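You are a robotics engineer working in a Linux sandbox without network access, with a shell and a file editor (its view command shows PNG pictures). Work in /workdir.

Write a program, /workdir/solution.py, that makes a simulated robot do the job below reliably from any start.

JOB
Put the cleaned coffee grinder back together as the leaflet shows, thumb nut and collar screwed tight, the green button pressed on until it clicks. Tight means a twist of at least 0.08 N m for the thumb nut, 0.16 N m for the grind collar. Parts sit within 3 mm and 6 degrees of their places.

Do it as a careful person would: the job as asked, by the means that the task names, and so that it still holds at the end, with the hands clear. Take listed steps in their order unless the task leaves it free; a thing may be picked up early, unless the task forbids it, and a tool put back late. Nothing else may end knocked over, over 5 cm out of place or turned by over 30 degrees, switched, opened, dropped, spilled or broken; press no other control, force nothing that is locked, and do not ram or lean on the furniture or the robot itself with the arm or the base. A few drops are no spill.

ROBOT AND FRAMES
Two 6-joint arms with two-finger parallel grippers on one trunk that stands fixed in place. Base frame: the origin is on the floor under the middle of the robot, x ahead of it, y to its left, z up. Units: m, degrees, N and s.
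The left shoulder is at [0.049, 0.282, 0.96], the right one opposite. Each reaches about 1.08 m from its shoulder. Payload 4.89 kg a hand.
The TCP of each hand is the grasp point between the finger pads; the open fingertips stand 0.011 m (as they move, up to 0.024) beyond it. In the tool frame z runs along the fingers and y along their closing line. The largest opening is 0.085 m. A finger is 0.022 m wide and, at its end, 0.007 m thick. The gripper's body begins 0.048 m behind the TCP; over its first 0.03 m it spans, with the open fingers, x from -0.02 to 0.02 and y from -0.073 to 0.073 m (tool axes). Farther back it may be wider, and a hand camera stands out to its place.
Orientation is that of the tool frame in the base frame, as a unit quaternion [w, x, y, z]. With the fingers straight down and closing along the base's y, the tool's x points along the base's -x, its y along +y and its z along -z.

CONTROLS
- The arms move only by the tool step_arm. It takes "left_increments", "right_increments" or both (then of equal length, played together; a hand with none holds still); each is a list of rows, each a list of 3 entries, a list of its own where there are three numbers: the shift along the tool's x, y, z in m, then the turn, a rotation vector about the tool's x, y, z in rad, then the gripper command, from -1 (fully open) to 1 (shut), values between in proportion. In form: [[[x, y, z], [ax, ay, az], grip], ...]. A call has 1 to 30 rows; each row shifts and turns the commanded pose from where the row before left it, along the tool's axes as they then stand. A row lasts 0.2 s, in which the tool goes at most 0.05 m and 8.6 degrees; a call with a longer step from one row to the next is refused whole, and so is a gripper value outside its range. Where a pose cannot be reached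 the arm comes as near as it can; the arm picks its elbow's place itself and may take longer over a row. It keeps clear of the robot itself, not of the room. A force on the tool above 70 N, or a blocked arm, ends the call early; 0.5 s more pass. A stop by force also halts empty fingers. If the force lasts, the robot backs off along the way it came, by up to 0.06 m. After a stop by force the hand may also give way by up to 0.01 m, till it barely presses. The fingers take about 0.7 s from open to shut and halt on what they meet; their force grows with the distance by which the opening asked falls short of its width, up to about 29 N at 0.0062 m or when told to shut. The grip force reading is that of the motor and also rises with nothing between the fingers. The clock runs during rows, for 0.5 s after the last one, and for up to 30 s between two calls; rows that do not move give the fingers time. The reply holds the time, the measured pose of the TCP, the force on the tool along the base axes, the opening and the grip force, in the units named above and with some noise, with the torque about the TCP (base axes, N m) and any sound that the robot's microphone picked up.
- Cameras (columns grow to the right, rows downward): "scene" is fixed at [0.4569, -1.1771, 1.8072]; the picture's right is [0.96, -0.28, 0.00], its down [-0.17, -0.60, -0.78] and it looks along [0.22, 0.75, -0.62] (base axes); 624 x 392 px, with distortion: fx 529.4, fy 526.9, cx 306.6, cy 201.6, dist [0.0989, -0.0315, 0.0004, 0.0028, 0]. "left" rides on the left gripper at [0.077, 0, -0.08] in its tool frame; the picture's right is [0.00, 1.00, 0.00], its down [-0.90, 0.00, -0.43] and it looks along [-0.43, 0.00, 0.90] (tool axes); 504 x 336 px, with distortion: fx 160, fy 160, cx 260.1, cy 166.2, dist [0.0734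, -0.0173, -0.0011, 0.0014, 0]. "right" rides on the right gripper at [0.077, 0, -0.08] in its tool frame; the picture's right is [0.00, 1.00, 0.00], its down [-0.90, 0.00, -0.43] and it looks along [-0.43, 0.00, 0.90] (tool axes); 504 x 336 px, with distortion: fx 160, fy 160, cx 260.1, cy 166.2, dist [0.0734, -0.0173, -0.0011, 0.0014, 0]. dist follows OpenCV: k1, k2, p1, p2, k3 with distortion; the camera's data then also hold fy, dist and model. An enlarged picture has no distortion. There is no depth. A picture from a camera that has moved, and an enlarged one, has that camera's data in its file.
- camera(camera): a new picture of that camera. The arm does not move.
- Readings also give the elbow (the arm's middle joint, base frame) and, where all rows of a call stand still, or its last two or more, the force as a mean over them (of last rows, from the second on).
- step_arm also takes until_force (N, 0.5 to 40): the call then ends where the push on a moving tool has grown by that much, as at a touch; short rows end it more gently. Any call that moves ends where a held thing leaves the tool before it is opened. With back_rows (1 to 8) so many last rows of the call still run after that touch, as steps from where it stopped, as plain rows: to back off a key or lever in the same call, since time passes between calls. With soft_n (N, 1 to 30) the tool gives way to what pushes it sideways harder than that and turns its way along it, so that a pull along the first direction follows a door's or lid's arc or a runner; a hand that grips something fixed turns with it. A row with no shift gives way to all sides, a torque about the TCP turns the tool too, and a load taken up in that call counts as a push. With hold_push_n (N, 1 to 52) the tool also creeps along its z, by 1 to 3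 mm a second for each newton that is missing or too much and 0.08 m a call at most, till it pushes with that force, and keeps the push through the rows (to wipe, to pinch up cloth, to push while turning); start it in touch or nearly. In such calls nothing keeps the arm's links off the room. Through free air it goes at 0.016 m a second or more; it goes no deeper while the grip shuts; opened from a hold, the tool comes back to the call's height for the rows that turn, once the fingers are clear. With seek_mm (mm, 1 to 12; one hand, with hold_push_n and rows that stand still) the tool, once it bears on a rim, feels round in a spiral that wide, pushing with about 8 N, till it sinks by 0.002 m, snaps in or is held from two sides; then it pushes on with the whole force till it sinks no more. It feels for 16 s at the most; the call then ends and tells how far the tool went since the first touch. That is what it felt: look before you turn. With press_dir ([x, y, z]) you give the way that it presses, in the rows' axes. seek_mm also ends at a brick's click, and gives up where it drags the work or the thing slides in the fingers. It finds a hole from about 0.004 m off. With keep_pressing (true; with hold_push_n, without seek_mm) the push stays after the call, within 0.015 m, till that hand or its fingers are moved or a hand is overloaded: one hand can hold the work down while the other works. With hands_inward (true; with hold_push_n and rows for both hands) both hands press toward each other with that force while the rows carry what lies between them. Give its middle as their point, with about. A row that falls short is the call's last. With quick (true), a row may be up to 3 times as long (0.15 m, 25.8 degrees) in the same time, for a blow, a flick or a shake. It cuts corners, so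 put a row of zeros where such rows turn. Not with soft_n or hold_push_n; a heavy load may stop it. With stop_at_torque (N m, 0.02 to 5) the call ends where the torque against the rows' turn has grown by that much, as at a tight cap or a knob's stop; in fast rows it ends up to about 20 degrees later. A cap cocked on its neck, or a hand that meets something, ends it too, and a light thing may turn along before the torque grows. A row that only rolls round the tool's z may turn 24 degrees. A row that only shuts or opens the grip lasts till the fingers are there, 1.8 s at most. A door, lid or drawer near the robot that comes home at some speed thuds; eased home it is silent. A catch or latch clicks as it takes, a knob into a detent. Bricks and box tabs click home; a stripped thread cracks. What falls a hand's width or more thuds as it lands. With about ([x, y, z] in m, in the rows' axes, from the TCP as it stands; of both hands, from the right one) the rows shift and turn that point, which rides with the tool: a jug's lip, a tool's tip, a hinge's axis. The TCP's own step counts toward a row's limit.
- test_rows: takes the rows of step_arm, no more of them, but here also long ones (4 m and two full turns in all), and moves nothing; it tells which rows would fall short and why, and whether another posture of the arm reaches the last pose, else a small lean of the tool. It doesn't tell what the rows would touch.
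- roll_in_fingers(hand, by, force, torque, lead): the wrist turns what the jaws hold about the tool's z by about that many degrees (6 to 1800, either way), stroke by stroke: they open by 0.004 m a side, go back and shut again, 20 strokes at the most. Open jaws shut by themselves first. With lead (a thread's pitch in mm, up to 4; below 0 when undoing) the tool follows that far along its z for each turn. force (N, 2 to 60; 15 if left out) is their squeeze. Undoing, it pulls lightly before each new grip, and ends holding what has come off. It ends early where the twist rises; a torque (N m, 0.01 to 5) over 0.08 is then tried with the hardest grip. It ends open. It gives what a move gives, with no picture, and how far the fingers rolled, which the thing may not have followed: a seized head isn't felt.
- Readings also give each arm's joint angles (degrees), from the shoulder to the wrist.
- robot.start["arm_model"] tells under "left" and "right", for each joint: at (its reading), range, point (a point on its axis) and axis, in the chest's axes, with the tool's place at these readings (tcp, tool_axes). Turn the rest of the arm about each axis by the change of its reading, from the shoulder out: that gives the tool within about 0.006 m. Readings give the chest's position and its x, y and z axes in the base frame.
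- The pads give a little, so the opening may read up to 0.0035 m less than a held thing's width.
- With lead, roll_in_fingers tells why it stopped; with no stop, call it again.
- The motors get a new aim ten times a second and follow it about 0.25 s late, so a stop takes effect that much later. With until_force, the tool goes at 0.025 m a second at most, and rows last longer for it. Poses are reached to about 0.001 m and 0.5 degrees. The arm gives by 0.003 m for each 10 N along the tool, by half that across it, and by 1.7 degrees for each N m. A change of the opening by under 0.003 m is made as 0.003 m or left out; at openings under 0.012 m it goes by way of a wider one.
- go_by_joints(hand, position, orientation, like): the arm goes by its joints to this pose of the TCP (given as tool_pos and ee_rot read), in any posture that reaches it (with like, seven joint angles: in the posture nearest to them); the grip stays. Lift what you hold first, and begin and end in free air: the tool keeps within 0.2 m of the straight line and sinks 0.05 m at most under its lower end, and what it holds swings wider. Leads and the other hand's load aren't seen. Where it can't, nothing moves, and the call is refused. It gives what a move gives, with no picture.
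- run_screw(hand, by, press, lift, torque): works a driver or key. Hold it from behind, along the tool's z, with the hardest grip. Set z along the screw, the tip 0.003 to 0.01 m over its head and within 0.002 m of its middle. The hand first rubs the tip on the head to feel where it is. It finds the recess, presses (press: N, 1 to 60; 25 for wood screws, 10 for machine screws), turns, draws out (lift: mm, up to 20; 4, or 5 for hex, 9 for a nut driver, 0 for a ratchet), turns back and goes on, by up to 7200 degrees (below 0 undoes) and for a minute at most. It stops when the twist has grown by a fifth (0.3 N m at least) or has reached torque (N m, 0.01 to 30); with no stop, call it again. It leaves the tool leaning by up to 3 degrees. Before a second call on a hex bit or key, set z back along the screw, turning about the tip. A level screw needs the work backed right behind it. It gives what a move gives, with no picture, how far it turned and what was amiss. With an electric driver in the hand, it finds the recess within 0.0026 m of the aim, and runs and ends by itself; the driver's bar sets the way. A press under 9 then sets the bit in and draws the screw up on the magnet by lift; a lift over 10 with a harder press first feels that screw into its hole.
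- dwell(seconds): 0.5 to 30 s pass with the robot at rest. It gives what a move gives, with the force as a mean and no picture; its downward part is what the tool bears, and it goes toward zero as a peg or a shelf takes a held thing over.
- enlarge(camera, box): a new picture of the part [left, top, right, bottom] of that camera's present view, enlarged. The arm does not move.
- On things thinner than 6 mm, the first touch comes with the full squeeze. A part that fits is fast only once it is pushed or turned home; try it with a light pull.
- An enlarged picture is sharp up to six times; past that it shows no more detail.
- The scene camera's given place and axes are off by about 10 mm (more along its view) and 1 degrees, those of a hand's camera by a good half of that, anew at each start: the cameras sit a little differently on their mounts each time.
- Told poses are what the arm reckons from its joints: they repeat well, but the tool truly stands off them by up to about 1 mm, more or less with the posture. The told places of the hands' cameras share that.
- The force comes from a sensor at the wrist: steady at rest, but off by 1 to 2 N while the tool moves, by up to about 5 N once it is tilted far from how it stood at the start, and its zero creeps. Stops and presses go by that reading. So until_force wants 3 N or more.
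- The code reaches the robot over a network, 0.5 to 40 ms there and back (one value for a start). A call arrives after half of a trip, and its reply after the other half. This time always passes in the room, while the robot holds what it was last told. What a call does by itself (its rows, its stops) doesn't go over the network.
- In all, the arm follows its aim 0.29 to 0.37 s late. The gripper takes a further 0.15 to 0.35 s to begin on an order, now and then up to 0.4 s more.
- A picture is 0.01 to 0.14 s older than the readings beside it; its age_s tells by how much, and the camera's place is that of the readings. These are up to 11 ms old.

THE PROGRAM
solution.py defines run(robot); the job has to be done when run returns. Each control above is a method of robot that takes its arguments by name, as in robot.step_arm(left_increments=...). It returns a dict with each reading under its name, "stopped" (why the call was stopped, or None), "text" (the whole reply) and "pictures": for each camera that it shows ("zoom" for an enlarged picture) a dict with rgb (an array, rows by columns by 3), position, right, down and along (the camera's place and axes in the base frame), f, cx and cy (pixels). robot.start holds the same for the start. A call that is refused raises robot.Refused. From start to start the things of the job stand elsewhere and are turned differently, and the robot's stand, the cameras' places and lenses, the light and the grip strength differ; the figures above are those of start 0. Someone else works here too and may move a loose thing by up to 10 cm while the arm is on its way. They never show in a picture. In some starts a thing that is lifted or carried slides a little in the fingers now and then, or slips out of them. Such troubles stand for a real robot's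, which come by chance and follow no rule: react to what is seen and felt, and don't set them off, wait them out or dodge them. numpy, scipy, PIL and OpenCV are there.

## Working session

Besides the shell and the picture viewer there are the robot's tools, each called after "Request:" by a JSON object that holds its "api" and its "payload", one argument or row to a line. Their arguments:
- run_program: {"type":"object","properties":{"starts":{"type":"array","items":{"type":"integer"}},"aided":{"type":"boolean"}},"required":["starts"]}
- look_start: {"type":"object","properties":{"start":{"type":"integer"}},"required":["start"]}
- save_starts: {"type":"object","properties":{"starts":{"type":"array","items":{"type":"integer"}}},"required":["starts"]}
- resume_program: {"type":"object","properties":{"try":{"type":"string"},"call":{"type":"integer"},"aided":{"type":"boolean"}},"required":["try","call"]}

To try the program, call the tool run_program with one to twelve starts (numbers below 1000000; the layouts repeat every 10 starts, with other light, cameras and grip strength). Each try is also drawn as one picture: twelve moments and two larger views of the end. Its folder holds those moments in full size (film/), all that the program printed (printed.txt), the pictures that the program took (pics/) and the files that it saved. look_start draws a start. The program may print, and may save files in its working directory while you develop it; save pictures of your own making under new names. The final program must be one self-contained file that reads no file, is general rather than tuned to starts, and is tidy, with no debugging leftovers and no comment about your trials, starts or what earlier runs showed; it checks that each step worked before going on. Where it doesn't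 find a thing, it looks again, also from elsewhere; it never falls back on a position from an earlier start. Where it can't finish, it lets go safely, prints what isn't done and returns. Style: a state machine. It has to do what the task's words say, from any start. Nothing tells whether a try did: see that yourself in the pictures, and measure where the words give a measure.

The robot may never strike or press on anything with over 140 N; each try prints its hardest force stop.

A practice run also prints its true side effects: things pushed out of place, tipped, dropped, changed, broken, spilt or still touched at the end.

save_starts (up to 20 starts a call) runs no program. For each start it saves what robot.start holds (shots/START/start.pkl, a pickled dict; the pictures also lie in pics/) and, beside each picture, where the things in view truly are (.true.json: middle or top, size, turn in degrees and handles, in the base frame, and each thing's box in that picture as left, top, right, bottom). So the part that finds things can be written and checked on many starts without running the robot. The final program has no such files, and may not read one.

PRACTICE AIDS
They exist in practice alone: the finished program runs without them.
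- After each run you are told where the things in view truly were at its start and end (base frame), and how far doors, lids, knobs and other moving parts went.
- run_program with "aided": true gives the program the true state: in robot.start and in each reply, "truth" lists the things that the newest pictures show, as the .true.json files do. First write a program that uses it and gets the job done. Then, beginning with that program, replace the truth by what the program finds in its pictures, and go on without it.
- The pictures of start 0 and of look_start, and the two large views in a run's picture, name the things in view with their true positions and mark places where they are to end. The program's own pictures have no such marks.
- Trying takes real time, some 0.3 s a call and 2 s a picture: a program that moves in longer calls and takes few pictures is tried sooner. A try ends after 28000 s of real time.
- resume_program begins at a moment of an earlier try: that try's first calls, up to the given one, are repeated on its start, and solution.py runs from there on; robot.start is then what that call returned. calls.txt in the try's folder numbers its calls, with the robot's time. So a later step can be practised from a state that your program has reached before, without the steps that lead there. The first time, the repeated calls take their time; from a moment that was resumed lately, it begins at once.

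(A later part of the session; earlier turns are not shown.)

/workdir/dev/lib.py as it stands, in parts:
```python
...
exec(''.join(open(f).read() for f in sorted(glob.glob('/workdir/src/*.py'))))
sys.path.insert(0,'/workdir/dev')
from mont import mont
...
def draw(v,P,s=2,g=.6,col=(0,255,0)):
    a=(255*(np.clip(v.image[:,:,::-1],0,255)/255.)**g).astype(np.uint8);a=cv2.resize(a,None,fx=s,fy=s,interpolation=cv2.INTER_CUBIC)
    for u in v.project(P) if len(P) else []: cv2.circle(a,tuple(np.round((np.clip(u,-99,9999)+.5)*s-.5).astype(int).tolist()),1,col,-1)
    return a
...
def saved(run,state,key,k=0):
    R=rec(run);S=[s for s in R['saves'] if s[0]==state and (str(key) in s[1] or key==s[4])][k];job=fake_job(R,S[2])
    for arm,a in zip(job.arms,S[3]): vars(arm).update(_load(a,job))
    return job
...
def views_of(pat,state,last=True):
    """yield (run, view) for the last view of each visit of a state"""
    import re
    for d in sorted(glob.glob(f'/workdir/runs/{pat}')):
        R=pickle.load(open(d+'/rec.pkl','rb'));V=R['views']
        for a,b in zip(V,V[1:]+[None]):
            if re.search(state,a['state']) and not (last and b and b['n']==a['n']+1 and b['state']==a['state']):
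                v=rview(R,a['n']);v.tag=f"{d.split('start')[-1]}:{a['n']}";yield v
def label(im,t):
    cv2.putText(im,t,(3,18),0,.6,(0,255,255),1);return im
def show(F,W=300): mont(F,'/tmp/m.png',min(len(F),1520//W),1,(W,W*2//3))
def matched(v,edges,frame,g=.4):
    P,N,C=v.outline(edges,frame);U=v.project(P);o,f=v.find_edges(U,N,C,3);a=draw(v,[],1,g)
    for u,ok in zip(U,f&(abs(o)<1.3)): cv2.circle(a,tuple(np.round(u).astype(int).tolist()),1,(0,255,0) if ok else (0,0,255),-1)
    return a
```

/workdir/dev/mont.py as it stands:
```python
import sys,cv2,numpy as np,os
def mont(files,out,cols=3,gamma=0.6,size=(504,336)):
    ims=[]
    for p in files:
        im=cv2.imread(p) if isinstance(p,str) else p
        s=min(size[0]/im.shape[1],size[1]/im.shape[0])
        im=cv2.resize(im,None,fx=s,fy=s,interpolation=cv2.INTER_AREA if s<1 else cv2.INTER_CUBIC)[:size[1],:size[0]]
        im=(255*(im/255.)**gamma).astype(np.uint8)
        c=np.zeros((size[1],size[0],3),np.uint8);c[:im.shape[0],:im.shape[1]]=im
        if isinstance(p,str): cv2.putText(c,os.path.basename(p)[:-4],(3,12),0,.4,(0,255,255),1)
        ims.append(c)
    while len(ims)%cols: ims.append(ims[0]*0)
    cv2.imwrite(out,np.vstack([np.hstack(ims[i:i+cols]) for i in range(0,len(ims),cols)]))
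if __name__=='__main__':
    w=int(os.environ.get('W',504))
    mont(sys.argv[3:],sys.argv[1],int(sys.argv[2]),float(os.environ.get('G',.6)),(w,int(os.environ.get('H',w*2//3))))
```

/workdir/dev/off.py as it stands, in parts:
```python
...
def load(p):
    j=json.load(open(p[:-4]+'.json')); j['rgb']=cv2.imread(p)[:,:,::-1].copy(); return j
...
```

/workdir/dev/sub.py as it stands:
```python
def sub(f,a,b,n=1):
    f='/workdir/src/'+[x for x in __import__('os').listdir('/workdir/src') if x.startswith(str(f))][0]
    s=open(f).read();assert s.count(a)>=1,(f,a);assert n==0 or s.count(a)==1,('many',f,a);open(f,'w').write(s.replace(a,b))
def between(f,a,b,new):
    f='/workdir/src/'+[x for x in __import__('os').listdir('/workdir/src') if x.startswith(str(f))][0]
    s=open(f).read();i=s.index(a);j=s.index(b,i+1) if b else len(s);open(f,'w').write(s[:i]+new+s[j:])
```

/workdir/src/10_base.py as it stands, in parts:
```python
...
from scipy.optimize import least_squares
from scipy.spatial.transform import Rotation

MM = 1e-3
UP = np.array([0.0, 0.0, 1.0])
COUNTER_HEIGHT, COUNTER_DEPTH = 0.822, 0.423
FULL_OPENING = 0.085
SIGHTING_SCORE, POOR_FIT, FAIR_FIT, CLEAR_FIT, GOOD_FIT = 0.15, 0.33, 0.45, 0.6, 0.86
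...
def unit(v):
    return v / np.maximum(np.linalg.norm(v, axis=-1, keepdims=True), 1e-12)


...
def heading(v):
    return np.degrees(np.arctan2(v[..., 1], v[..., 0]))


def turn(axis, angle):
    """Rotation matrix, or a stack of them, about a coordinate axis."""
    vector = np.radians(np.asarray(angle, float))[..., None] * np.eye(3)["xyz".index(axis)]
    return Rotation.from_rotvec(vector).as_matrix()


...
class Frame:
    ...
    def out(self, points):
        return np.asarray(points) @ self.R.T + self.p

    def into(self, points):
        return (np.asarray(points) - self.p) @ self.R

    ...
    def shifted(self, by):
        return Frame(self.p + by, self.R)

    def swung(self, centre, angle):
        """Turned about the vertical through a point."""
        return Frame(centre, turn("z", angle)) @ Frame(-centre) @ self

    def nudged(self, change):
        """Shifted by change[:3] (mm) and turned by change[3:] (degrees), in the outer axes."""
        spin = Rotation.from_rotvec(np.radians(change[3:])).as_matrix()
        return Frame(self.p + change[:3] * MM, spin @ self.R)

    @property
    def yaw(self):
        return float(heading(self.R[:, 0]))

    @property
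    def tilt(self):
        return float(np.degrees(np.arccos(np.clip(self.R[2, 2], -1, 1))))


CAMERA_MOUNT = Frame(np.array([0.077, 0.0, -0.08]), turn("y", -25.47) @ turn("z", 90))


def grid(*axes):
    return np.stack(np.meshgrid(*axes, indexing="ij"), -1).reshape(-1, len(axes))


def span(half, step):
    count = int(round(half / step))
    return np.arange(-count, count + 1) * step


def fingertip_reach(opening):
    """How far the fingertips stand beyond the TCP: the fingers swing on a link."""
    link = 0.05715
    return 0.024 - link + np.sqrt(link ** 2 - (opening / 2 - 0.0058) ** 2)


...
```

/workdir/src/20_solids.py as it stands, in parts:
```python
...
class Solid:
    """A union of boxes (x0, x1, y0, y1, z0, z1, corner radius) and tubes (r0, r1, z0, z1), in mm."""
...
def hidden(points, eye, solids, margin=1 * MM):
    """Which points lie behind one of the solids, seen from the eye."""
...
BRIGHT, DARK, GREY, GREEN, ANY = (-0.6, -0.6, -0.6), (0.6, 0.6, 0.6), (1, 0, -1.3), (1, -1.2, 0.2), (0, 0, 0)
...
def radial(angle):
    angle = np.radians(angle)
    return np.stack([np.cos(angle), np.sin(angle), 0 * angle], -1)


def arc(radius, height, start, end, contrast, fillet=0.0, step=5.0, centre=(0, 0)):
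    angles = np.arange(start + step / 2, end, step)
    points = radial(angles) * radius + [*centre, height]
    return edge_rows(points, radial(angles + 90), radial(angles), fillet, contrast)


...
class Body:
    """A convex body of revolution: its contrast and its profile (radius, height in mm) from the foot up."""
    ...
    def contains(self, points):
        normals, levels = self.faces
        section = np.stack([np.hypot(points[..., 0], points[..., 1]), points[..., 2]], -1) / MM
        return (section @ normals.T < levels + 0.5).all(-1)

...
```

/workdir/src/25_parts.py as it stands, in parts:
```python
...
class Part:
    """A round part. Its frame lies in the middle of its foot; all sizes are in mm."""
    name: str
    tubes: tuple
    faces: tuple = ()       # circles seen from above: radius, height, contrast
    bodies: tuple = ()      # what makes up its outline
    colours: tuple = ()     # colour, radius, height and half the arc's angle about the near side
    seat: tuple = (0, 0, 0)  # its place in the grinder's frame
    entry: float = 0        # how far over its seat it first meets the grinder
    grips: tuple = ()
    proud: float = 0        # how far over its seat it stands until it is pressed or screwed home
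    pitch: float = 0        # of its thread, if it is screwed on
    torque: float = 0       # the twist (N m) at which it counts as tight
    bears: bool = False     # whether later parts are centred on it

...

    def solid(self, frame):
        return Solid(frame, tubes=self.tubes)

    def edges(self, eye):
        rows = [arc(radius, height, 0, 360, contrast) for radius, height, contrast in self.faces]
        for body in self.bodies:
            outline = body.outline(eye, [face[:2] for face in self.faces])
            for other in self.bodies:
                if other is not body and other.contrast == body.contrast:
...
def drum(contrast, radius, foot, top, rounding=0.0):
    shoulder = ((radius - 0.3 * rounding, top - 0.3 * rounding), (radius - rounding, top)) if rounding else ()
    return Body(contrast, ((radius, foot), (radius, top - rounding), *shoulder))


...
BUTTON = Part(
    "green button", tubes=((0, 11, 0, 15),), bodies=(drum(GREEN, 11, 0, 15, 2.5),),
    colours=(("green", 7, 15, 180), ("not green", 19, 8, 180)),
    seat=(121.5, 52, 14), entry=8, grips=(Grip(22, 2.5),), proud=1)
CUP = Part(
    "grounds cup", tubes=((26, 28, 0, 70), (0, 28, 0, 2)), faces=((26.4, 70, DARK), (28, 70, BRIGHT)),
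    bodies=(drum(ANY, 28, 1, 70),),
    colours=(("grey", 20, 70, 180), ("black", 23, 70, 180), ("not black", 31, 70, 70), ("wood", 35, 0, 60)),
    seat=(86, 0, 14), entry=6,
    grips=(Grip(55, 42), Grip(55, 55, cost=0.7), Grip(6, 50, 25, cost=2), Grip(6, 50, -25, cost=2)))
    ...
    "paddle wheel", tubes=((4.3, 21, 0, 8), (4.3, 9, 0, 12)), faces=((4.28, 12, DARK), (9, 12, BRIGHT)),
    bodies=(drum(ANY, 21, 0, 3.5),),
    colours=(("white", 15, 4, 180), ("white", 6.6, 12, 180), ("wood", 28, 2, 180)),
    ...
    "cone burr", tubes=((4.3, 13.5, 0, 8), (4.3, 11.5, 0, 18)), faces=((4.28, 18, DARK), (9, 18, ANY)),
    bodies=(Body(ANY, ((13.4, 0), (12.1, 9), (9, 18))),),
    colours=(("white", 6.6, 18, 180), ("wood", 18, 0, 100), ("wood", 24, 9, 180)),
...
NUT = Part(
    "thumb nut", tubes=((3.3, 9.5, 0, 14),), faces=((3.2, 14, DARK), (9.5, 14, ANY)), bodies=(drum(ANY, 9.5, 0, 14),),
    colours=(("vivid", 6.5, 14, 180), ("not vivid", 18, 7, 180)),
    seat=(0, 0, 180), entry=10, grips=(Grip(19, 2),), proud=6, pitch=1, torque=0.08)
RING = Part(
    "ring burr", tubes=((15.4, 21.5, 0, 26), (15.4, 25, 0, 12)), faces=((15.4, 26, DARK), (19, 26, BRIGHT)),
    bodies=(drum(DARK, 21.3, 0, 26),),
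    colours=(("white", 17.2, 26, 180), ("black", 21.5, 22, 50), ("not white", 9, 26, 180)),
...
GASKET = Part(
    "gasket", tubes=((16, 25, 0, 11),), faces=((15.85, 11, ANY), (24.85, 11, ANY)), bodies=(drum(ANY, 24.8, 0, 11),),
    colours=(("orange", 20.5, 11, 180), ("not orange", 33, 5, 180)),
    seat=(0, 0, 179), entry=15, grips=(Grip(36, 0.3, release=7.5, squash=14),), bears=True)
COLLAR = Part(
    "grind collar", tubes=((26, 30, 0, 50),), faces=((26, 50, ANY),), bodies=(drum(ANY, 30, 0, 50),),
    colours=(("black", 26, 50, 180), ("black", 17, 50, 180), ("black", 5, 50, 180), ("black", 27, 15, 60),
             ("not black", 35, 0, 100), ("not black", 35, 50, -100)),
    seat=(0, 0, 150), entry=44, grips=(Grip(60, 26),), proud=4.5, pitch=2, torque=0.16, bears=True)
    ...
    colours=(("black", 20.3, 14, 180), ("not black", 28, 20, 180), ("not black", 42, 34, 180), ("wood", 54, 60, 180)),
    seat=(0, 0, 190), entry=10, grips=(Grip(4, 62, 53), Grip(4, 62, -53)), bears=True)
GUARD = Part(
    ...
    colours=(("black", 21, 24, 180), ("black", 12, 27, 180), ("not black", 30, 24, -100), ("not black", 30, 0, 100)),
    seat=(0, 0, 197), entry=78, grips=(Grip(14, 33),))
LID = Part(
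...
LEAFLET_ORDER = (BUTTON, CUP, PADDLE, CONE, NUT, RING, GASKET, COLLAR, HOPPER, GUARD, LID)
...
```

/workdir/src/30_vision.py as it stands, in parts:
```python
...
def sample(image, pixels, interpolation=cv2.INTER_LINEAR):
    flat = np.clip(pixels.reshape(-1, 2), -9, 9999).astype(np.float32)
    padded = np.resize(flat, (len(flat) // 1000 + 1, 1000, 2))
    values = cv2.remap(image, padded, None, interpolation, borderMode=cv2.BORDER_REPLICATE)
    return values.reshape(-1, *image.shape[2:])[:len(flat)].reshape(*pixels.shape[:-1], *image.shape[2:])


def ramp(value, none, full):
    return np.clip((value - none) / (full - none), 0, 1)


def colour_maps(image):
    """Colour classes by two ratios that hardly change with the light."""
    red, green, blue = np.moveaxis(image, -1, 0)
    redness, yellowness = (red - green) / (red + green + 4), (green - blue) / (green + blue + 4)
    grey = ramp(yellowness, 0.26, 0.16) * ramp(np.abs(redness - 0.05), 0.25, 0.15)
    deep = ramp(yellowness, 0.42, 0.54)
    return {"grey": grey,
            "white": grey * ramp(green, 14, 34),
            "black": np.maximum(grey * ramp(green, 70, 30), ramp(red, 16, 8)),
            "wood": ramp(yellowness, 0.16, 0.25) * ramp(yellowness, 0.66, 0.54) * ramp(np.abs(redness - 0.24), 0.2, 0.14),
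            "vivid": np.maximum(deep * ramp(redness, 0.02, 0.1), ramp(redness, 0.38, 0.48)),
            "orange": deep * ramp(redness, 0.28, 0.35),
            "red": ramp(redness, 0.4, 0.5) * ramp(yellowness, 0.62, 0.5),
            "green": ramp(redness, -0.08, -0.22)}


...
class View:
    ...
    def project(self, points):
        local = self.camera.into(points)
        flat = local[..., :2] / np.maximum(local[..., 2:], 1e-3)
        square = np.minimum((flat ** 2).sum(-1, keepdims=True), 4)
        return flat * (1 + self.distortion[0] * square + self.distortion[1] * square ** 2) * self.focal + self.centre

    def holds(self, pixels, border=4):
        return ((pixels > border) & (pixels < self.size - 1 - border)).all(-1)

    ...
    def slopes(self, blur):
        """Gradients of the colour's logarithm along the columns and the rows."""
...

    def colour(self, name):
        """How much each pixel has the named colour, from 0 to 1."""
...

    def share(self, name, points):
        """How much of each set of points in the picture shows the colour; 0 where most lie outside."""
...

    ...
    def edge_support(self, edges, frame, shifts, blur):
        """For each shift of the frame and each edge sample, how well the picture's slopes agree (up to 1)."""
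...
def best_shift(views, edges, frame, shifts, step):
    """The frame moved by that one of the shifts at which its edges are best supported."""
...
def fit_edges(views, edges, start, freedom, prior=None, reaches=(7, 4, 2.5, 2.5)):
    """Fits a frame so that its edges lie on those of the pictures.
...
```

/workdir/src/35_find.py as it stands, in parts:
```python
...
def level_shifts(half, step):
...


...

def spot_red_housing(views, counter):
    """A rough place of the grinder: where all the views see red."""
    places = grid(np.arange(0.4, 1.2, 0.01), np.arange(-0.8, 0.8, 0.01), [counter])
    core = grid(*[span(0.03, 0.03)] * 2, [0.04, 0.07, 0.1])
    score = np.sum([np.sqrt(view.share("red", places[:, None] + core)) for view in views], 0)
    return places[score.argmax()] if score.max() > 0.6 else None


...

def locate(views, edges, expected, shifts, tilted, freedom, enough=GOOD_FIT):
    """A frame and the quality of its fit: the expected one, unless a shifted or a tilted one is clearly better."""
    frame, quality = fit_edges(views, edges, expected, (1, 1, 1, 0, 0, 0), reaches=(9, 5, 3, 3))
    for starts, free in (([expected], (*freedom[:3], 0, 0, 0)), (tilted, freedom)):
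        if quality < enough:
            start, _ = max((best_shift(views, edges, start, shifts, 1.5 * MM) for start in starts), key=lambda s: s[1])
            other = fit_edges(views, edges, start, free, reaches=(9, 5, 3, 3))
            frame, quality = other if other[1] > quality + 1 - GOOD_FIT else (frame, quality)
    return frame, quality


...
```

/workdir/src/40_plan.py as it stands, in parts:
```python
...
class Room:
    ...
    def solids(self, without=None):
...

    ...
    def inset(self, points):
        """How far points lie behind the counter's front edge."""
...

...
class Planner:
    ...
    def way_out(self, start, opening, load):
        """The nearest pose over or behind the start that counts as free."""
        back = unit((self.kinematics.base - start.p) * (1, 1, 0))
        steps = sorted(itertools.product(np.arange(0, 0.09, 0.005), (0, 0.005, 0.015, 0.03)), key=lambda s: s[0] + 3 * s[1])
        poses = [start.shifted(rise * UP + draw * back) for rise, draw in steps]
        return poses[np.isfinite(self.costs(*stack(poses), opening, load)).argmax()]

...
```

View /tmp/m.png

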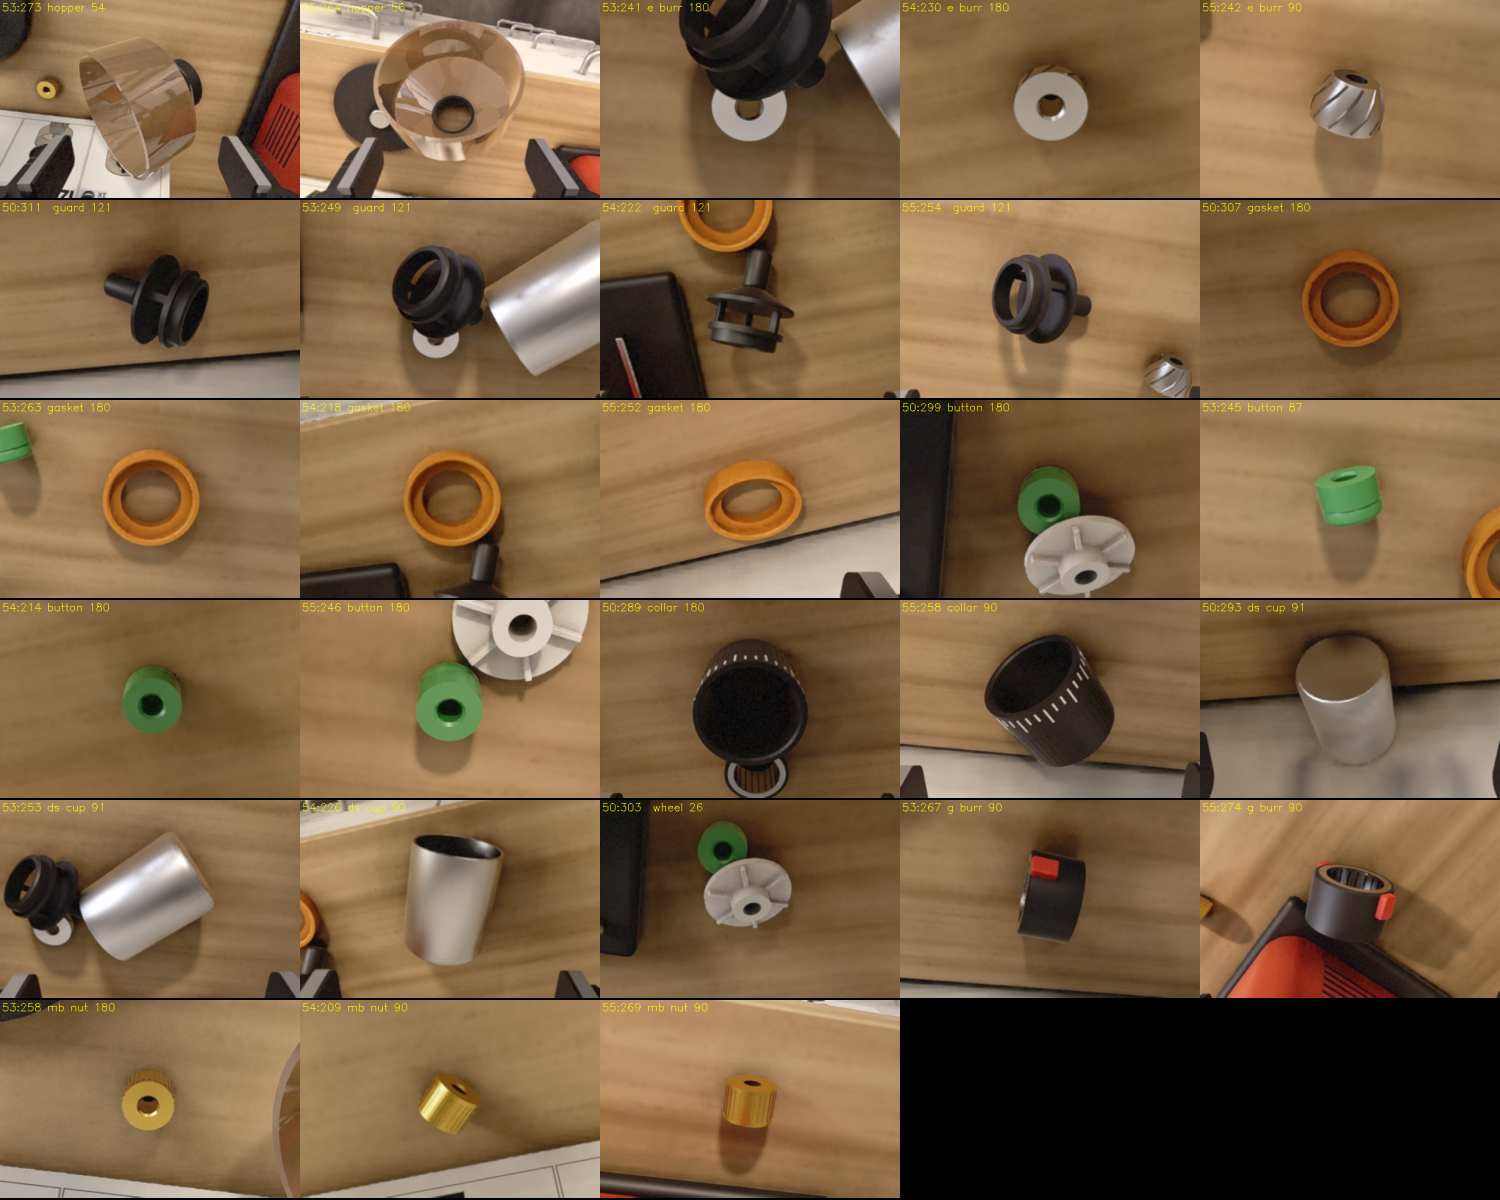

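```bash
cd /workdir && cat > /tmp/e.py <<'E'
import sys;sys.path.insert(0,'/workdir/dev')
from sub import *
sub(25,'''    bodies: tuple = ()      # what makes up its outline
''','''    soles: tuple = ()       # circles seen from below
    bodies: tuple = ()      # what makes up its outline
    band: tuple = ()        # colour, radius and height of marks that tell its ends apart
    rests: tuple = ()       # the tilts at which it may lie after a fall
    waist: tuple = ()       # its width and the height where it is held to be turned over
''')
sub(25,'''    def solid(self, frame):
        return Solid(frame, tubes=self.tubes)

    def edges(self, eye):
        rows = [arc(radius, height, 0, 360, contrast) for radius, height, contrast in self.faces]
        for body in self.bodies:
            outline = body.outline(eye, [face[:2] for face in self.faces])
''','''    @property
    def extent(self):
        return max(self.radius, self.height / 2)

    def middle(self, frame):
        return frame.out(UP * self.height / 2)

    def lift(self, tilt):
        """How high the middle of its foot is when it touches the ground at a tilt."""
        corners = [corner for body in self.bodies for corner in body.profile] + [face[:2] for face in self.faces]
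        return (corners @ radial(tilt - 90)[:2]).max() * MM

    def resting(self, place, tilt, yaw):
        """Its frame when it lies over a place, with its top tilted towards the yaw."""
        axes = turn("z", yaw) @ turn("y", tilt)
        return Frame(place + self.lift(tilt) * UP - axes[:, 2] * LEVEL * self.height / 2, axes)

    def solid(self, frame):
        return Solid(frame, tubes=self.tubes)

    def edges(self, eye):
        circles = self.faces if eye[2] > self.height else self.soles if eye[2] < 0 else ()
        rows = [arc(radius, height, 0, 360, contrast) for radius, height, contrast in circles]
        for body in self.bodies:
            outline = body.outline(eye, [circle[:2] for circle in circles])
''')
sub(10,'UP = np.array([0.0, 0.0, 1.0])\n','UP, LEVEL = np.array([0.0, 0.0, 1.0]), np.array([1.0, 1.0, 0.0])\n')
sub(25,'''bodies=(drum(GREEN, 11, 0, 15, 2.5),),
''','''soles=((4.1, 0, DARK),), bodies=(drum(GREEN, 11, 0, 15, 2.5),),
    rests=(88, 180), waist=(22, 6),
''')
sub(25,'bodies=(drum(ANY, 28, 1, 70),),','soles=((27.5, 0, ANY),), bodies=(Body(ANY, ((27.5, 0), (28, 70))),), rests=(90, 180), waist=(55, 35),')
sub(25,'bodies=(drum(ANY, 21, 0, 3.5),),','soles=((4.28, 0, DARK),), bodies=(drum(ANY, 21, 0, 3.5),), rests=(180,), waist=(41, 3),')
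sub(25,'bodies=(Body(ANY, ((13.4, 0), (12.1, 9), (9, 18))),),','soles=((4.28, 0, DARK), (13.4, 0, ANY)), bodies=(Body(ANY, ((13.4, 0), (12.1, 9), (9, 18))),),\n    rests=(90, 180), waist=(26.5, 5),')
sub(25,'''bodies=(drum(ANY, 9.5, 0, 14),),
''','''bodies=(drum(ANY, 9.5, 0, 14),),
    soles=((3.2, 0, DARK), (9.5, 0, ANY)), rests=(90,), waist=(19, 7),
''')
sub(25,'bodies=(drum(DARK, 21.3, 0, 26),),','soles=((15.4, 0, DARK), (19, 0, BRIGHT)), bodies=(drum(DARK, 21.3, 0, 26),),\n    band=("red", 23, 5), rests=(90, 180), waist=(44, 15),')
sub(25,'''bodies=(drum(ANY, 24.8, 0, 11),),
''','''bodies=(drum(ANY, 24.8, 0, 11),),
    soles=((21.5, 0, ANY), (24.8, 0, ANY), (15.85, 5, ANY)), rests=(180,), waist=(36, 6),
''')
sub(25,'''bodies=(drum(ANY, 30, 0, 50),),
''','''bodies=(drum(ANY, 30, 0, 50),),
    soles=((26, 0, ANY),), band=("white", 30, 41), rests=(90, 180), waist=(60, 25),
''')
sub(25,'seat=(0, 0, 190), entry=10,','rests=(55, 90), seat=(0, 0, 190), entry=10,')
sub(25,'seat=(0, 0, 197), entry=78,','rests=(73, 121), waist=(14, 43), seat=(0, 0, 197), entry=78,')
for f in (40,60): sub(f,'* (1, 1, 0)','* LEVEL',0)
E
python3 /tmp/e.py; cat > dev/t_fall.py <<'E'
from lib import *
P={p.name:p for p in LEAFLET_ORDER}
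def groups(pat='033*',state='^near'):
    G={}
    for v in views_of(pat,state,last=False):
        nm=v.d['state'].split(':')[1];t=v.d['truth'].get({'green button':'start button'}.get(nm,nm))
        if t: v.t=t;G.setdefault((nm,v.tag[:2]),[]).append(v)
    return dict(sorted(G.items()))
E
dev/py <<'E'
from t_fall import *
F=[]
for (nm,s),V in groups().items():
    part=P[nm];t=V[0].t;place=np.r_[t['centre'][:2],.822];res=[];t0=time.time()
    for tilt in (0,*part.rests):
        c=sorted([best_shift(V,part.edges,part.resting(place,tilt,y),level_shifts(9*MM,1.5*MM),1.5*MM) for y in (range(0,360,10) if tilt%180 else [0])],key=lambda c:-c[1])
        c=[c[0]]+[x for x in c if x[0].R[:2,2]@c[0][0].R[:2,2]<-.3][:1]
        for f,sc in c:
            f,q=fit_edges(V,part.edges,f,(5,5,.5,0,0,8*bool(tilt%180)))
            sup=np.hstack([v.edge_support(part.edges,f,np.zeros((1,3)),1)[0] for v in V])
            b=np.mean([v.share(part.band[0],f.out((radial(heading(f.into(v.camera.p))+span(80,1))*part.band[1]+UP*part.band[2])*MM)) for v in V]) if part.band else 0
            res.append((q,tilt,round(heading(f.R[:,2])),sup.mean(),len(sup),b,f))
    res.sort(key=lambda r:-r[0])
    print(nm[-6:],s,t['tilt'],len(V),((part.middle(res[0][-1])-t['centre'])/MM).round(1),*[f'| {r[1]}/{r[2]} q{r[0]:.2f} s{r[3]:.2f} n{r[4]}'+(f' b{r[5]:.2f}' if r[5] else '') for r in res[:4]])
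    if len(F)==0 or F[-1][0]!=(nm,t['tilt']//30): F.append(((nm,t['tilt']//30),label(matched(V[0],part.edges,res[0][-1],.55),V[0].tag)))
show([f[1] for f in F],300)
E
```

```text
hopper 53 54 2 [ 0.5 -0.   1. ] | 55/-78 q0.54 s0.41 n512 | 90/-90 q0.46 s0.19 n168 | 90/20 q0.43 s0.17 n359 | 55/139 q0.40 s0.11 n505
hopper 55 56 2 [-9.4  7.1 11.4] | 90/-70 q0.46 s0.15 n172 | 55/-174 q0.43 s0.58 n330 | 0/0 q0.38 s0.16 n474 | 90/170 q0.38 s0.17 n342
e burr 53 180 2 [-0.2 -0.8  0.9] | 180/0 q0.57 s0.45 n340 | 90/-88 q0.32 s0.24 n204 | 90/18 q0.30 s0.19 n424 | 0/0 q0.25 s0.19 n414
e burr 54 180 2 [-0.3  0.4  0.3] | 180/0 q0.62 s0.57 n344 | 90/-101 q0.38 s0.29 n314 | 0/0 q0.35 s0.27 n414 | 90/9 q0.33 s0.19 n422
e burr 55 90 2 [ 1.1 -0.2 -0. ] | 90/164 q0.63 s0.43 n422 | 90/-81 q0.51 s0.19 n204 | 0/0 q0.46 s0.21 n418 | 180/0 q0.44 s0.18 n342
 guard 50 121 2 [-0.2 -0.3  1.1] | 121/-92 q0.69 s0.67 n403 | 121/69 q0.31 s0.22 n291 | 73/-11 q0.26 s0.19 n449 | 0/0 q0.26 s0.21 n170
 guard 53 121 2 [-0.3 -1.1  0.8] | 121/42 q0.64 s0.58 n390 | 0/0 q0.29 s0.30 n135 | 121/-161 q0.25 s0.15 n377 | 73/151 q0.24 s0.17 n437
 guard 54 121 2 [ 0.5  1.  -0.1] | 121/168 q0.54 s0.45 n364 | 0/0 q0.37 s0.37 n130 | 73/-100 q0.26 s0.19 n448 | 73/59 q0.24 s0.14 n482
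 guard 55 121 2 [ 0.3 -0.2  0.7] | 121/64 q0.74 s0.68 n410 | 73/51 q0.35 s0.19 n443 | 0/0 q0.35 s0.31 n124 | 73/172 q0.29 s0.18 n429
gasket 50 180 2 [ 0.1 -0.   1.9] | 180/0 q0.89 s0.69 n492 | 0/0 q0.62 s0.55 n436
gasket 53 180 2 [-0.2 -0.1  1.3] | 180/0 q0.89 s0.72 n492 | 0/0 q0.59 s0.59 n436
gasket 54 180 2 [-0.4  1.2  1.4] | 180/0 q0.88 s0.71 n492 | 0/0 q0.53 s0.56 n436
gasket 55 180 1 [ 0.7 -0.9  1.4] | 180/0 q0.77 s0.62 n256 | 0/0 q0.77 s0.52 n222
button 50 180 2 [-0.5 -0.5  1.9] | 180/0 q0.69 s0.59 n304 | 0/0 q0.38 s0.29 n158 | 88/-159 q0.24 s0.18 n262 | 88/19 q0.18 s0.16 n264
button 53 87 2 [-0.7 -0.6  0.8] | 88/12 q0.85 s0.53 n260 | 88/-169 q0.51 s0.36 n262 | 0/0 q0.29 s0.24 n156 | 180/0 q0.23 s0.17 n304
button 54 180 2 [-0.7  0.9  1.6] | 180/0 q0.83 s0.71 n304 | 0/0 q0.60 s0.51 n160 | 88/-9 q0.25 s0.23 n260 | 88/140 q0.20 s0.18 n266
button 55 180 2 [ 0.4 -0.5  3.8] | 0/0 q0.93 s0.66 n160 | 180/0 q0.79 s0.72 n302 | 88/8 q0.26 s0.20 n262 | 88/-108 q0.22 s0.20 n194
collar 50 180 2 [-0.5 -0.4  0.7] | 180/0 q0.58 s0.54 n314 b0.03 | 0/0 q0.56 s0.54 n308 b0.30 | 90/99 q0.33 s0.23 n192 b0.05 | 90/-80 q0.29 s0.23 n192 b0.06
collar 55 90 2 [0.1 0.1 1.2] | 90/29 q0.60 s0.64 n266 b0.04 | 90/-151 q0.58 s0.65 n262 b0.25 | 180/0 q0.33 s0.15 n312 b0.07 | 0/0 q0.27 s0.19 n308 b0.05
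ds cup 50 91 2 [-1.  -0.8  0. ] | 90/9 q0.52 s0.57 n288 | 90/-171 q0.44 s0.40 n422 | 180/0 q0.28 s0.20 n258 | 0/0 q0.19 s0.12 n390
ds cup 53 91 2 [ 8.7 -4.4  7.2] | 180/0 q0.36 s0.15 n242 | 90/-60 q0.34 s0.45 n262 | 90/121 q0.32 s0.35 n334 | 0/0 q0.20 s0.08 n372
ds cup 54 90 2 [-1.  -0.2  0.7] | 90/172 q0.51 s0.47 n370 | 90/-8 q0.44 s0.41 n370 | 180/0 q0.30 s0.13 n246 | 0/0 q0.25 s0.09 n372
 wheel 50 26 2 [-2.4 -1.2 -8.9] | 180/0 q0.40 s0.35 n288 | 0/0 q0.20 s0.24 n432
g burr 53 90 2 [-0.6 -0.9  1. ] | 90/-103 q0.53 s0.35 n478 | 90/77 q0.53 s0.35 n480 b0.25 | 180/0 q0.15 s0.11 n446 b0.12 | 0/0 q0.14 s0.11 n446 b0.04
g burr 55 90 2 [ 0.5 -1.5 -0.4] | 90/107 q0.41 s0.31 n476 | 90/-73 q0.40 s0.31 n476 b0.15 | 180/0 q0.14 s0.07 n448 b0.00 | 0/0 q0.13 s0.07 n446
mb nut 53 180 2 [ 0.4 -0.7  1.2] | 0/0 q0.82 s0.53 n368 | 90/-92 q0.63 s0.17 n302 | 90/88 q0.62 s0.17 n302
mb nut 54 90 2 [ 0.5 -0.4  1.7] | 90/-32 q0.68 s0.53 n410 | 90/148 q0.60 s0.46 n408 | 0/0 q0.48 s0.21 n376
mb nut 55 90 2 [ 6.2 -4.   0.4] | 90/-99 q0.40 s0.24 n304 | 90/81 q0.40 s0.24 n304 | 0/0 q0.26 s0.12 n372
```

View /tmp/m.png

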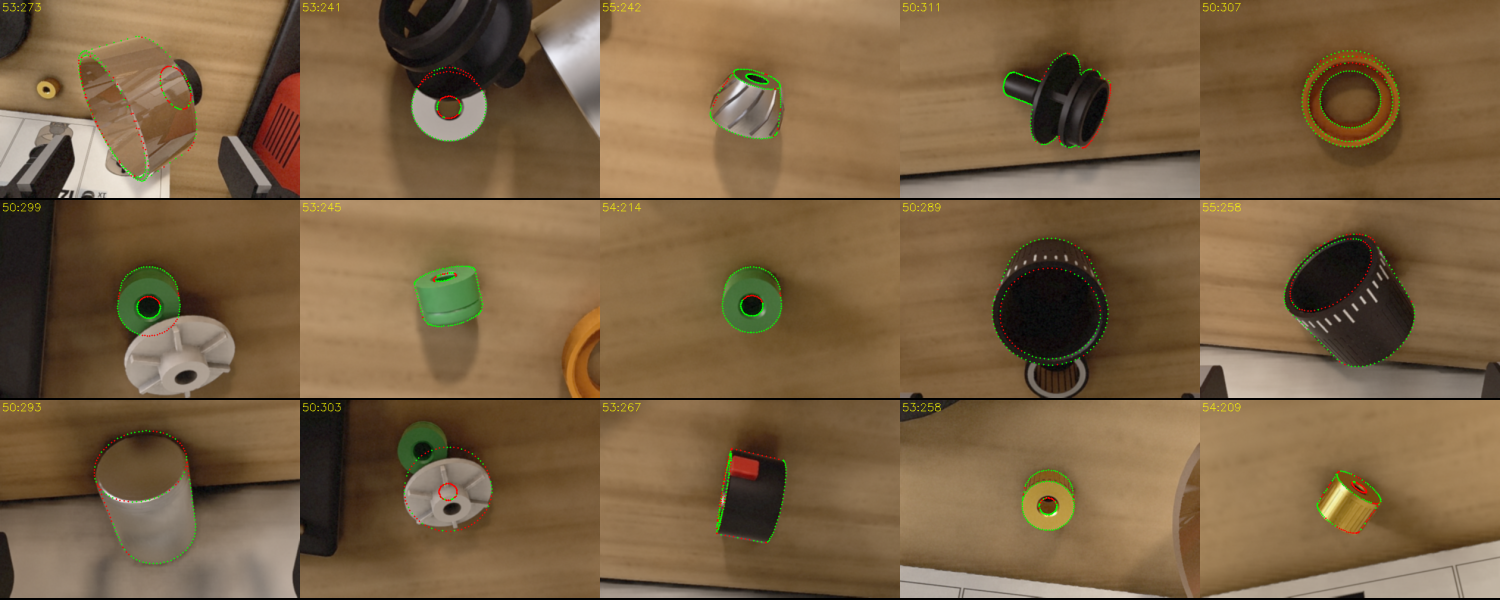

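```bash
cd /workdir && cat > /tmp/e.py <<'E'
import sys;sys.path.insert(0,'/workdir/dev')
from sub import *
sub(25,'band=("white", 30, 41)','band=("white", 30, 9)')
sub(25,'rests=(88, 180), waist=(22, 6),','band=("not green", 2, 0), rests=(88, 180), waist=(22, 6),')
sub(25,' rests=(90, 180), waist=(55, 35),','\n    band=("black", 12, 70), rests=(90, 180), waist=(55, 35),')
sub(35,'''def spot_red_housing(views, counter):''','''def odd_places(view, part, places, count=3):
    """Where the counter looks least like bare wood over a patch of the part's size: a list of (score, place)."""
    dx, dy = view.slopes(1)
    odd = np.maximum(view.colour("not wood") / 2, ramp(np.hypot(dx, dy).max(-1), 0.04, 0.1))
    points = places + UP * part.radius / 2
    bare = view.holds(view.project(points))
    bare[bare] = ~hidden(points[bare], view.camera.p, view.blockers, 5 * MM)
    places, points, found = places[bare], points[bare], []
    if not len(places):
        return found
    odd, tree = sample(cv2.dilate(odd, np.ones((5, 5))), view.project(points)), KDTree(places)
    near = tree.sparse_distance_matrix(tree, 1.2 * part.extent, output_type="coo_matrix").tocsr() > 0
    score = near @ odd / near.sum(1).max()
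    while len(found) < count and score.max() > SIGHTING_SCORE:
        found.append((score.max(), places[score.argmax()]))
        score[np.linalg.norm(places - found[-1][1], axis=1) < 2 * part.extent] = 0
    return found


def spot_red_housing(views, counter):''')
sub(10,'from scipy.spatial.transform','from scipy.spatial import KDTree\nfrom scipy.spatial.transform')
sub(35,'''def locate(views, edges, expected,''','''def band_share(view, part, frame):
    """How much of the part's band shows its colour, if the part lies in the frame."""
    name, radius, height = part.band
    points = (radial(np.arange(360)) * radius + UP * height) * MM
    behind = part.bodies[0].contains(points + 3 * MM * unit(frame.into(view.camera.p) - points))
    return (sample(view.colour(name), view.project(frame.out(points))) * ~behind).mean()


def locate_fallen(views, part, place, reach):
    """The frame of a part that lies any way up within reach of a place, and how well its outline is supported."""
    def ranked(starts, half, step):
        found = [best_shift(views, part.edges, start, level_shifts(half, step), step) for start in starts]
        return [frame for frame, _ in sorted(found, key=lambda candidate: -candidate[1])]

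    results, step = [], part.extent / 8
    for tilt in (0, *part.rests):
        lying = bool(tilt % 180)
        rough = ranked([part.resting(place, tilt, yaw) for yaw in span(180 * lying, 12)], reach, step)
        opposite = [frame for frame in rough if frame.R[:2, 2] @ rough[0].R[:2, 2] < -0.3]
        for start in rough[:2] + opposite[:1]:
            start = ranked([start.swung(part.middle(start), angle) for angle in span(6 * lying, 3)], step, step / 4)[0]
            frame, _ = fit_edges(views, part.edges, start, (3, 3, 0.5, 0, 0, 3 * lying))
            _, support = best_shift(views, part.edges, frame, level_shifts(0, MM), 0.5 * MM)
            marks = np.mean([band_share(view, part, frame) for view in views]) if part.band else 0
            results.append((support * (1 + min(2 * marks, 0.4)), frame.shifted((start.p - frame.p) * UP), support))
    print(" lies", part.name, *[f"{r[1].tilt:.0f}/{heading(r[1].R[:, 2]):.0f}:{r[0]:.2f}" for r in sorted(results, key=lambda r: -r[0])[:5]])  #D
    return max(results, key=lambda result: result[0])[1:]


def locate(views, edges, expected,''')
E
python3 /tmp/e.py; dev/py <<'E'
from t_fall import *
K={}
for (nm,s),V in groups().items():
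    part=P[nm];t=V[0].t;place=np.r_[t['centre'][:2],.822];t0=time.time()
    print(s,t['tilt'],end='')
    f,sc=locate_fallen(V,part,place+[.005,-.004,0],.015);K[nm,s]=(f.p,f.R)
    e=(part.middle(f)-t['centre'])/MM
    if abs(e).max()>2.5: print('    ERR',e,time.time()-t0)
pickle.dump(K,open('/workdir/keep/fallen033.pkl','wb'))
E
```

```text
53 54 lies bean hopper 55/-78:0.41 55/-78:0.41 90/-93:0.22 0/0:0.17 90/-77:0.16
55 56 lies bean hopper 55/-174:0.58 55/-174:0.58 90/89:0.23 90/108:0.23 0/0:0.18
53 180 lies cone burr 180/0:0.45 90/-90:0.23 0/0:0.22 90/4:0.21 90/5:0.19
54 180 lies cone burr 180/0:0.57 0/0:0.26 90/-96:0.26 90/-96:0.26 90/82:0.21
55 90 lies cone burr 90/164:0.55 90/164:0.55 0/0:0.21 180/0:0.19 90/-81:0.18
50 121 lies finger guard 121/-93:0.67 121/-92:0.67 0/0:0.23 121/71:0.22 73/-83:0.17
53 121 lies finger guard 121/42:0.58 121/42:0.58 0/0:0.31 73/-137:0.18 73/151:0.17
54 121 lies finger guard 121/168:0.45 0/0:0.37 121/162:0.24 73/73:0.14 121/-67:0.13
55 121 lies finger guard 121/64:0.68 121/64:0.68 0/0:0.30 121/-97:0.23 73/51:0.19
50 180 lies gasket 180/0:0.69 0/0:0.56
53 180 lies gasket 180/0:0.72 0/0:0.59
54 180 lies gasket 180/0:0.71 0/0:0.57
55 180 lies gasket 180/0:0.62 0/0:0.52
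50 180 lies green button 180/0:0.83 0/0:0.28 88/-160:0.27 88/-147:0.26 88/24:0.19
53 87 lies green button 88/12:0.53 88/12:0.53 88/-169:0.36 0/0:0.24 180/0:0.17
54 180 lies green button 180/0:0.99 0/0:0.45 88/-9:0.24 88/-163:0.23 88/-26:0.21
55 180 lies green button 180/0:0.90 0/0:0.48 88/-103:0.19 88/104:0.15 88/104:0.15
50 180 lies grind collar 180/0:0.59 0/0:0.54 90/93:0.25 90/-87:0.24 90/-87:0.24
55 90 lies grind collar 90/29:0.76 90/-151:0.67 90/-151:0.67 0/0:0.20 180/0:0.18
50 91 lies grounds cup 90/9:0.56 90/8:0.55 90/-171:0.40 180/0:0.19 0/0:0.17
53 91 lies grounds cup 90/-56:0.60 90/-56:0.59 90/118:0.32 180/0:0.16 0/0:0.11
54 90 lies grounds cup 90/172:0.65 90/172:0.65 90/-8:0.42 180/0:0.13 0/0:0.13
50 26 lies paddle wheel 180/0:0.35 0/0:0.24
    ERR [-1.91 -0.48 -8.  ] 0.1325840950012207
53 90 lies ring burr 90/77:0.49 90/-103:0.35 90/-103:0.35 180/0:0.14 0/0:0.13
55 90 lies ring burr 90/-73:0.37 90/-73:0.37 90/107:0.32 0/0:0.07 180/0:0.06
53 180 lies thumb nut 0/0:0.53 90/96:0.21 90/96:0.21 90/-84:0.21
54 90 lies thumb nut 90/147:0.56 90/-33:0.56 90/-33:0.56 0/0:0.21
55 90 lies thumb nut 90/172:0.35 90/-8:0.35 90/-99:0.24 0/0:0.13
```

```bash
cd /workdir && cat > /tmp/e.py <<'E'
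import sys;sys.path.insert(0,'/workdir/dev')
from sub import *
sub(25,'band=("white", 30, 9)','band=("ticks", 30, 9)')
sub(30,'''            "green": ramp(redness, -0.08, -0.22)}''','''            "green": ramp(redness, -0.08, -0.22),
            "ticks": grey * ramp(green / (cv2.morphologyEx(green, cv2.MORPH_OPEN, np.ones((11, 11))) + 8), 1.5, 2.2)}''')
sub(35,'min(2 * marks, 0.4)','min(4 * marks, 0.4)')
E
python3 /tmp/e.py; dev/py <<'E' | awk '/^ lies/{l=$0;next}{print $0 l;l=""}'
from t_fall import *
for (nm,s),V in groups().items():
    if 'collar' in nm:
        t=V[0].t;locate_fallen(V,P[nm],np.r_[t['centre'][:2],.822],.015);print(s)
M={}
for v in views_of('035*','^approach'):
    part=v.job.part
    if part.name not in v.truth or v.d['truth'][{'green button':'start button'}.get(part.name,part.name)]['tilt']>2: continue
    v.blockers+=v.job.room.solids(part)
    f,sc=locate_fallen([v],part,v.truth[part.name].p*LEVEL+.822*UP,.015);M.setdefault(part.name,[]).append(round(sc,2))
    if f.tilt>1: print('WRONG',v.tag)
for k,x in M.items(): print(' lies');print(k,sorted(x))
E
dev/py <<'E' | grep -v '^ lies'
from t_fall import *
K=pickle.load(open('/workdir/keep/fallen033.pkl','rb'))
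def test(tag,V,room,part,c):
    pl=room.places((0.8,room.grinder.p[1]),.35,.75);pl=pl[(np.round((pl-pl[0])/MM)%4==0).all(1)];i=room.inset(pl);pl=pl[(i>.005)&(i<COUNTER_DEPTH-.005)];t=time.time();out=[]
    for v in V:
        v.blockers=v.blockers[:1]+room.solids(part);out+=odd_places(v,part,pl)
    out.sort(key=lambda o:-o[0]);d=[np.linalg.norm((o[1]-c)[:2])/MM for o in out];k=[i for i,x in enumerate(d) if x<1.2*part.extent/MM+5]
    print(tag,part.name,'n',len(out),*(('rank',k[0],'score',round(out[k[0]][0],2),'err',round(d[k[0]])) if k else ('MISS',c,[round(x) for x in d[:4]])),round(time.time()-t))
for s in ('50','53','54','55'):
    V=list(views_of('033_start'+s,'^tile1',last=False));room=V[0].job.room
    for (nm,ss),f in K.items():
        if ss==s: room.loose[P[nm]]=Frame(*f)
    for (nm,ss),f in K.items():
        if ss==s: test(s,V,room,P[nm],P[nm].middle(Frame(*f)))
for run,part,c in (('029_start41',CUP,(.954,.212,0)),('035_start70',CUP,(.823,-.188,0)),('035_start76',CUP,(.917,.324,0)),('035_start72',NUT,(.75,-.381,0))):
    V=list(views_of(run,'^search:'+part.name,last=False))[:8];j=saved(run,'search',part.name);test(run,V,j.room,part,np.array(c))
E
```

```text
50 lies grind collar 180/0:0.63 0/0:0.54 90/-86:0.24 90/93:0.24 90/93:0.24
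55 lies grind collar 90/29:0.80 90/-151:0.65 90/-151:0.65 180/0:0.20 0/0:0.18
WRONG 73:307 lies bean hopper 90/-113:0.44 55/-76:0.43 0/0:0.42 90/-78:0.41 55/-100:0.36
WRONG 74:349 lies bean hopper 90/-131:0.48 90/-106:0.48 0/0:0.48 55/-94:0.45 55/-117:0.31
WRONG 75:336 lies grind collar 180/0:0.66 0/0:0.66 90/154:0.23 90/-26:0.23 90/-26:0.23
WRONG 77:368 lies bean hopper 90/57:0.39 90/52:0.39 0/0:0.39 55/-66:0.26 55/-59:0.26
WRONG 79:357 lies bean hopper 55/8:0.39 0/0:0.39 55/-6:0.35 90/-42:0.32 90/-24:0.27
green button [0.55, 0.56, 0.59, 0.6, 0.6, 0.6, 0.61, 0.61, 0.62, 0.64] lies
grounds cup [0.69, 0.72, 0.72, 0.75, 0.76, 0.8, 0.81, 0.83, 0.86, 0.86, 0.88] lies
paddle wheel [0.67, 0.7, 0.74, 0.75, 0.75, 0.79, 0.8] lies
cone burr [0.59, 0.61, 0.62, 0.63, 0.64, 0.67, 0.68] lies
thumb nut [0.45, 0.49, 0.67, 0.7, 0.71, 0.74, 0.79] lies
ring burr [0.8, 0.82, 0.83, 0.84, 0.84, 0.84] lies
gasket [0.0, 0.0, 0.71, 0.71, 0.76, 0.78, 0.8] lies
grind collar [0.49, 0.55, 0.66, 0.68, 0.68] lies
bean hopper [0.39, 0.39, 0.44, 0.46, 0.48] lies
finger guard [0.69, 0.7, 0.71, 0.72, 0.73, 0.83] lies
hopper lid [0.72, 0.75, 0.76, 0.77, 0.86, 0.87] lies
50 finger guard n 24 rank 5 score 0.94 err 6 2
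50 gasket n 24 rank 0 score 1.0 err 4 2
50 green button n 24 rank 0 score 1.0 err 5 2
50 grind collar n 24 rank 5 score 0.85 err 9 2
50 grounds cup n 24 rank 5 score 0.75 err 21 3
50 paddle wheel n 24 rank 0 score 1.0 err 15 2
53 bean hopper n 23 rank 1 score 0.73 err 15 3
53 cone burr n 23 MISS [0.85 0.04 0.83] [183, 169, 225, 453] 2
53 finger guard n 23 rank 9 score 0.76 err 11 2
53 gasket n 23 rank 0 score 0.99 err 0 2
53 green button n 24 MISS [0.7  0.16 0.83] [64, 71, 64, 89] 2
53 grounds cup n 23 rank 1 score 0.82 err 5 2
53 ring burr n 23 rank 5 score 0.85 err 12 2
53 thumb nut n 24 rank 6 score 1.0 err 3 2
54 cone burr n 24 rank 4 score 1.0 err 6 2
54 finger guard n 24 rank 0 score 0.96 err 8 2
54 gasket n 24 rank 0 score 0.97 err 6 2
54 green button n 24 rank 3 score 1.0 err 7 2
54 grounds cup n 24 MISS [0.62 0.41 0.85] [212, 425, 277, 283] 2
54 thumb nut n 24 rank 5 score 1.0 err 6 2
55 bean hopper n 22 MISS [ 0.61 -0.44  0.87] [202, 81, 590, 630] 3
55 cone burr n 23 rank 1 score 1.0 err 4 2
55 finger guard n 23 rank 2 score 0.94 err 5 2
55 gasket n 23 rank 0 score 1.0 err 8 2
55 green button n 24 rank 1 score 1.0 err 3 2
55 grind collar n 23 rank 8 score 0.79 err 17 2
55 ring burr n 23 rank 2 score 0.97 err 5 2
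55 thumb nut n 24 rank 12 score 1.0 err 7 2
029_start41 grounds cup n 24 rank 2 score 0.86 err 40 3
035_start70 grounds cup n 24 rank 0 score 0.81 err 12 3
035_start76 grounds cup n 24 rank 15 score 0.66 err 16 2
035_start72 thumb nut n 24 rank 9 score 1.0 err 4 2
```

```bash
cd /workdir && dev/py <<'E'
F=[]
for run,part in (('035_start76',CUP),('035_start72',NUT)):
    V=list(views_of(run,'^search:'+part.name,last=False))[:8];room=saved(run,'search',part.name).room
    pl=room.places((0.8,room.grinder.p[1]),.35,.75);pl=pl[(np.round((pl-pl[0])/MM)%4==0).all(1)];i=room.inset(pl);pl=pl[(i>.005)&(i<COUNTER_DEPTH-.005)]
    for v in V:
        v.blockers=v.blockers[:1]+room.solids(part);dx,dy=v.slopes(1)
        a=draw(v,[],1,.6);a[...,2]=np.maximum(a[...,2]*.6,255*ramp(np.hypot(dx,dy).max(-1),.04,.1));a[...,0]=v.colour('not wood')*200
        for s,p in odd_places(v,part,pl): u=v.project(p+UP*part.radius/2).astype(int);cv2.circle(a,tuple(u.tolist()),14,(0,255,0),2);cv2.putText(a,f'{s:.2f}',tuple((u+[-25,-16]).tolist()),0,.8,(255,255,255),2)
        F.append(a)
show(F,380)
E
```

```text
(no output)
```

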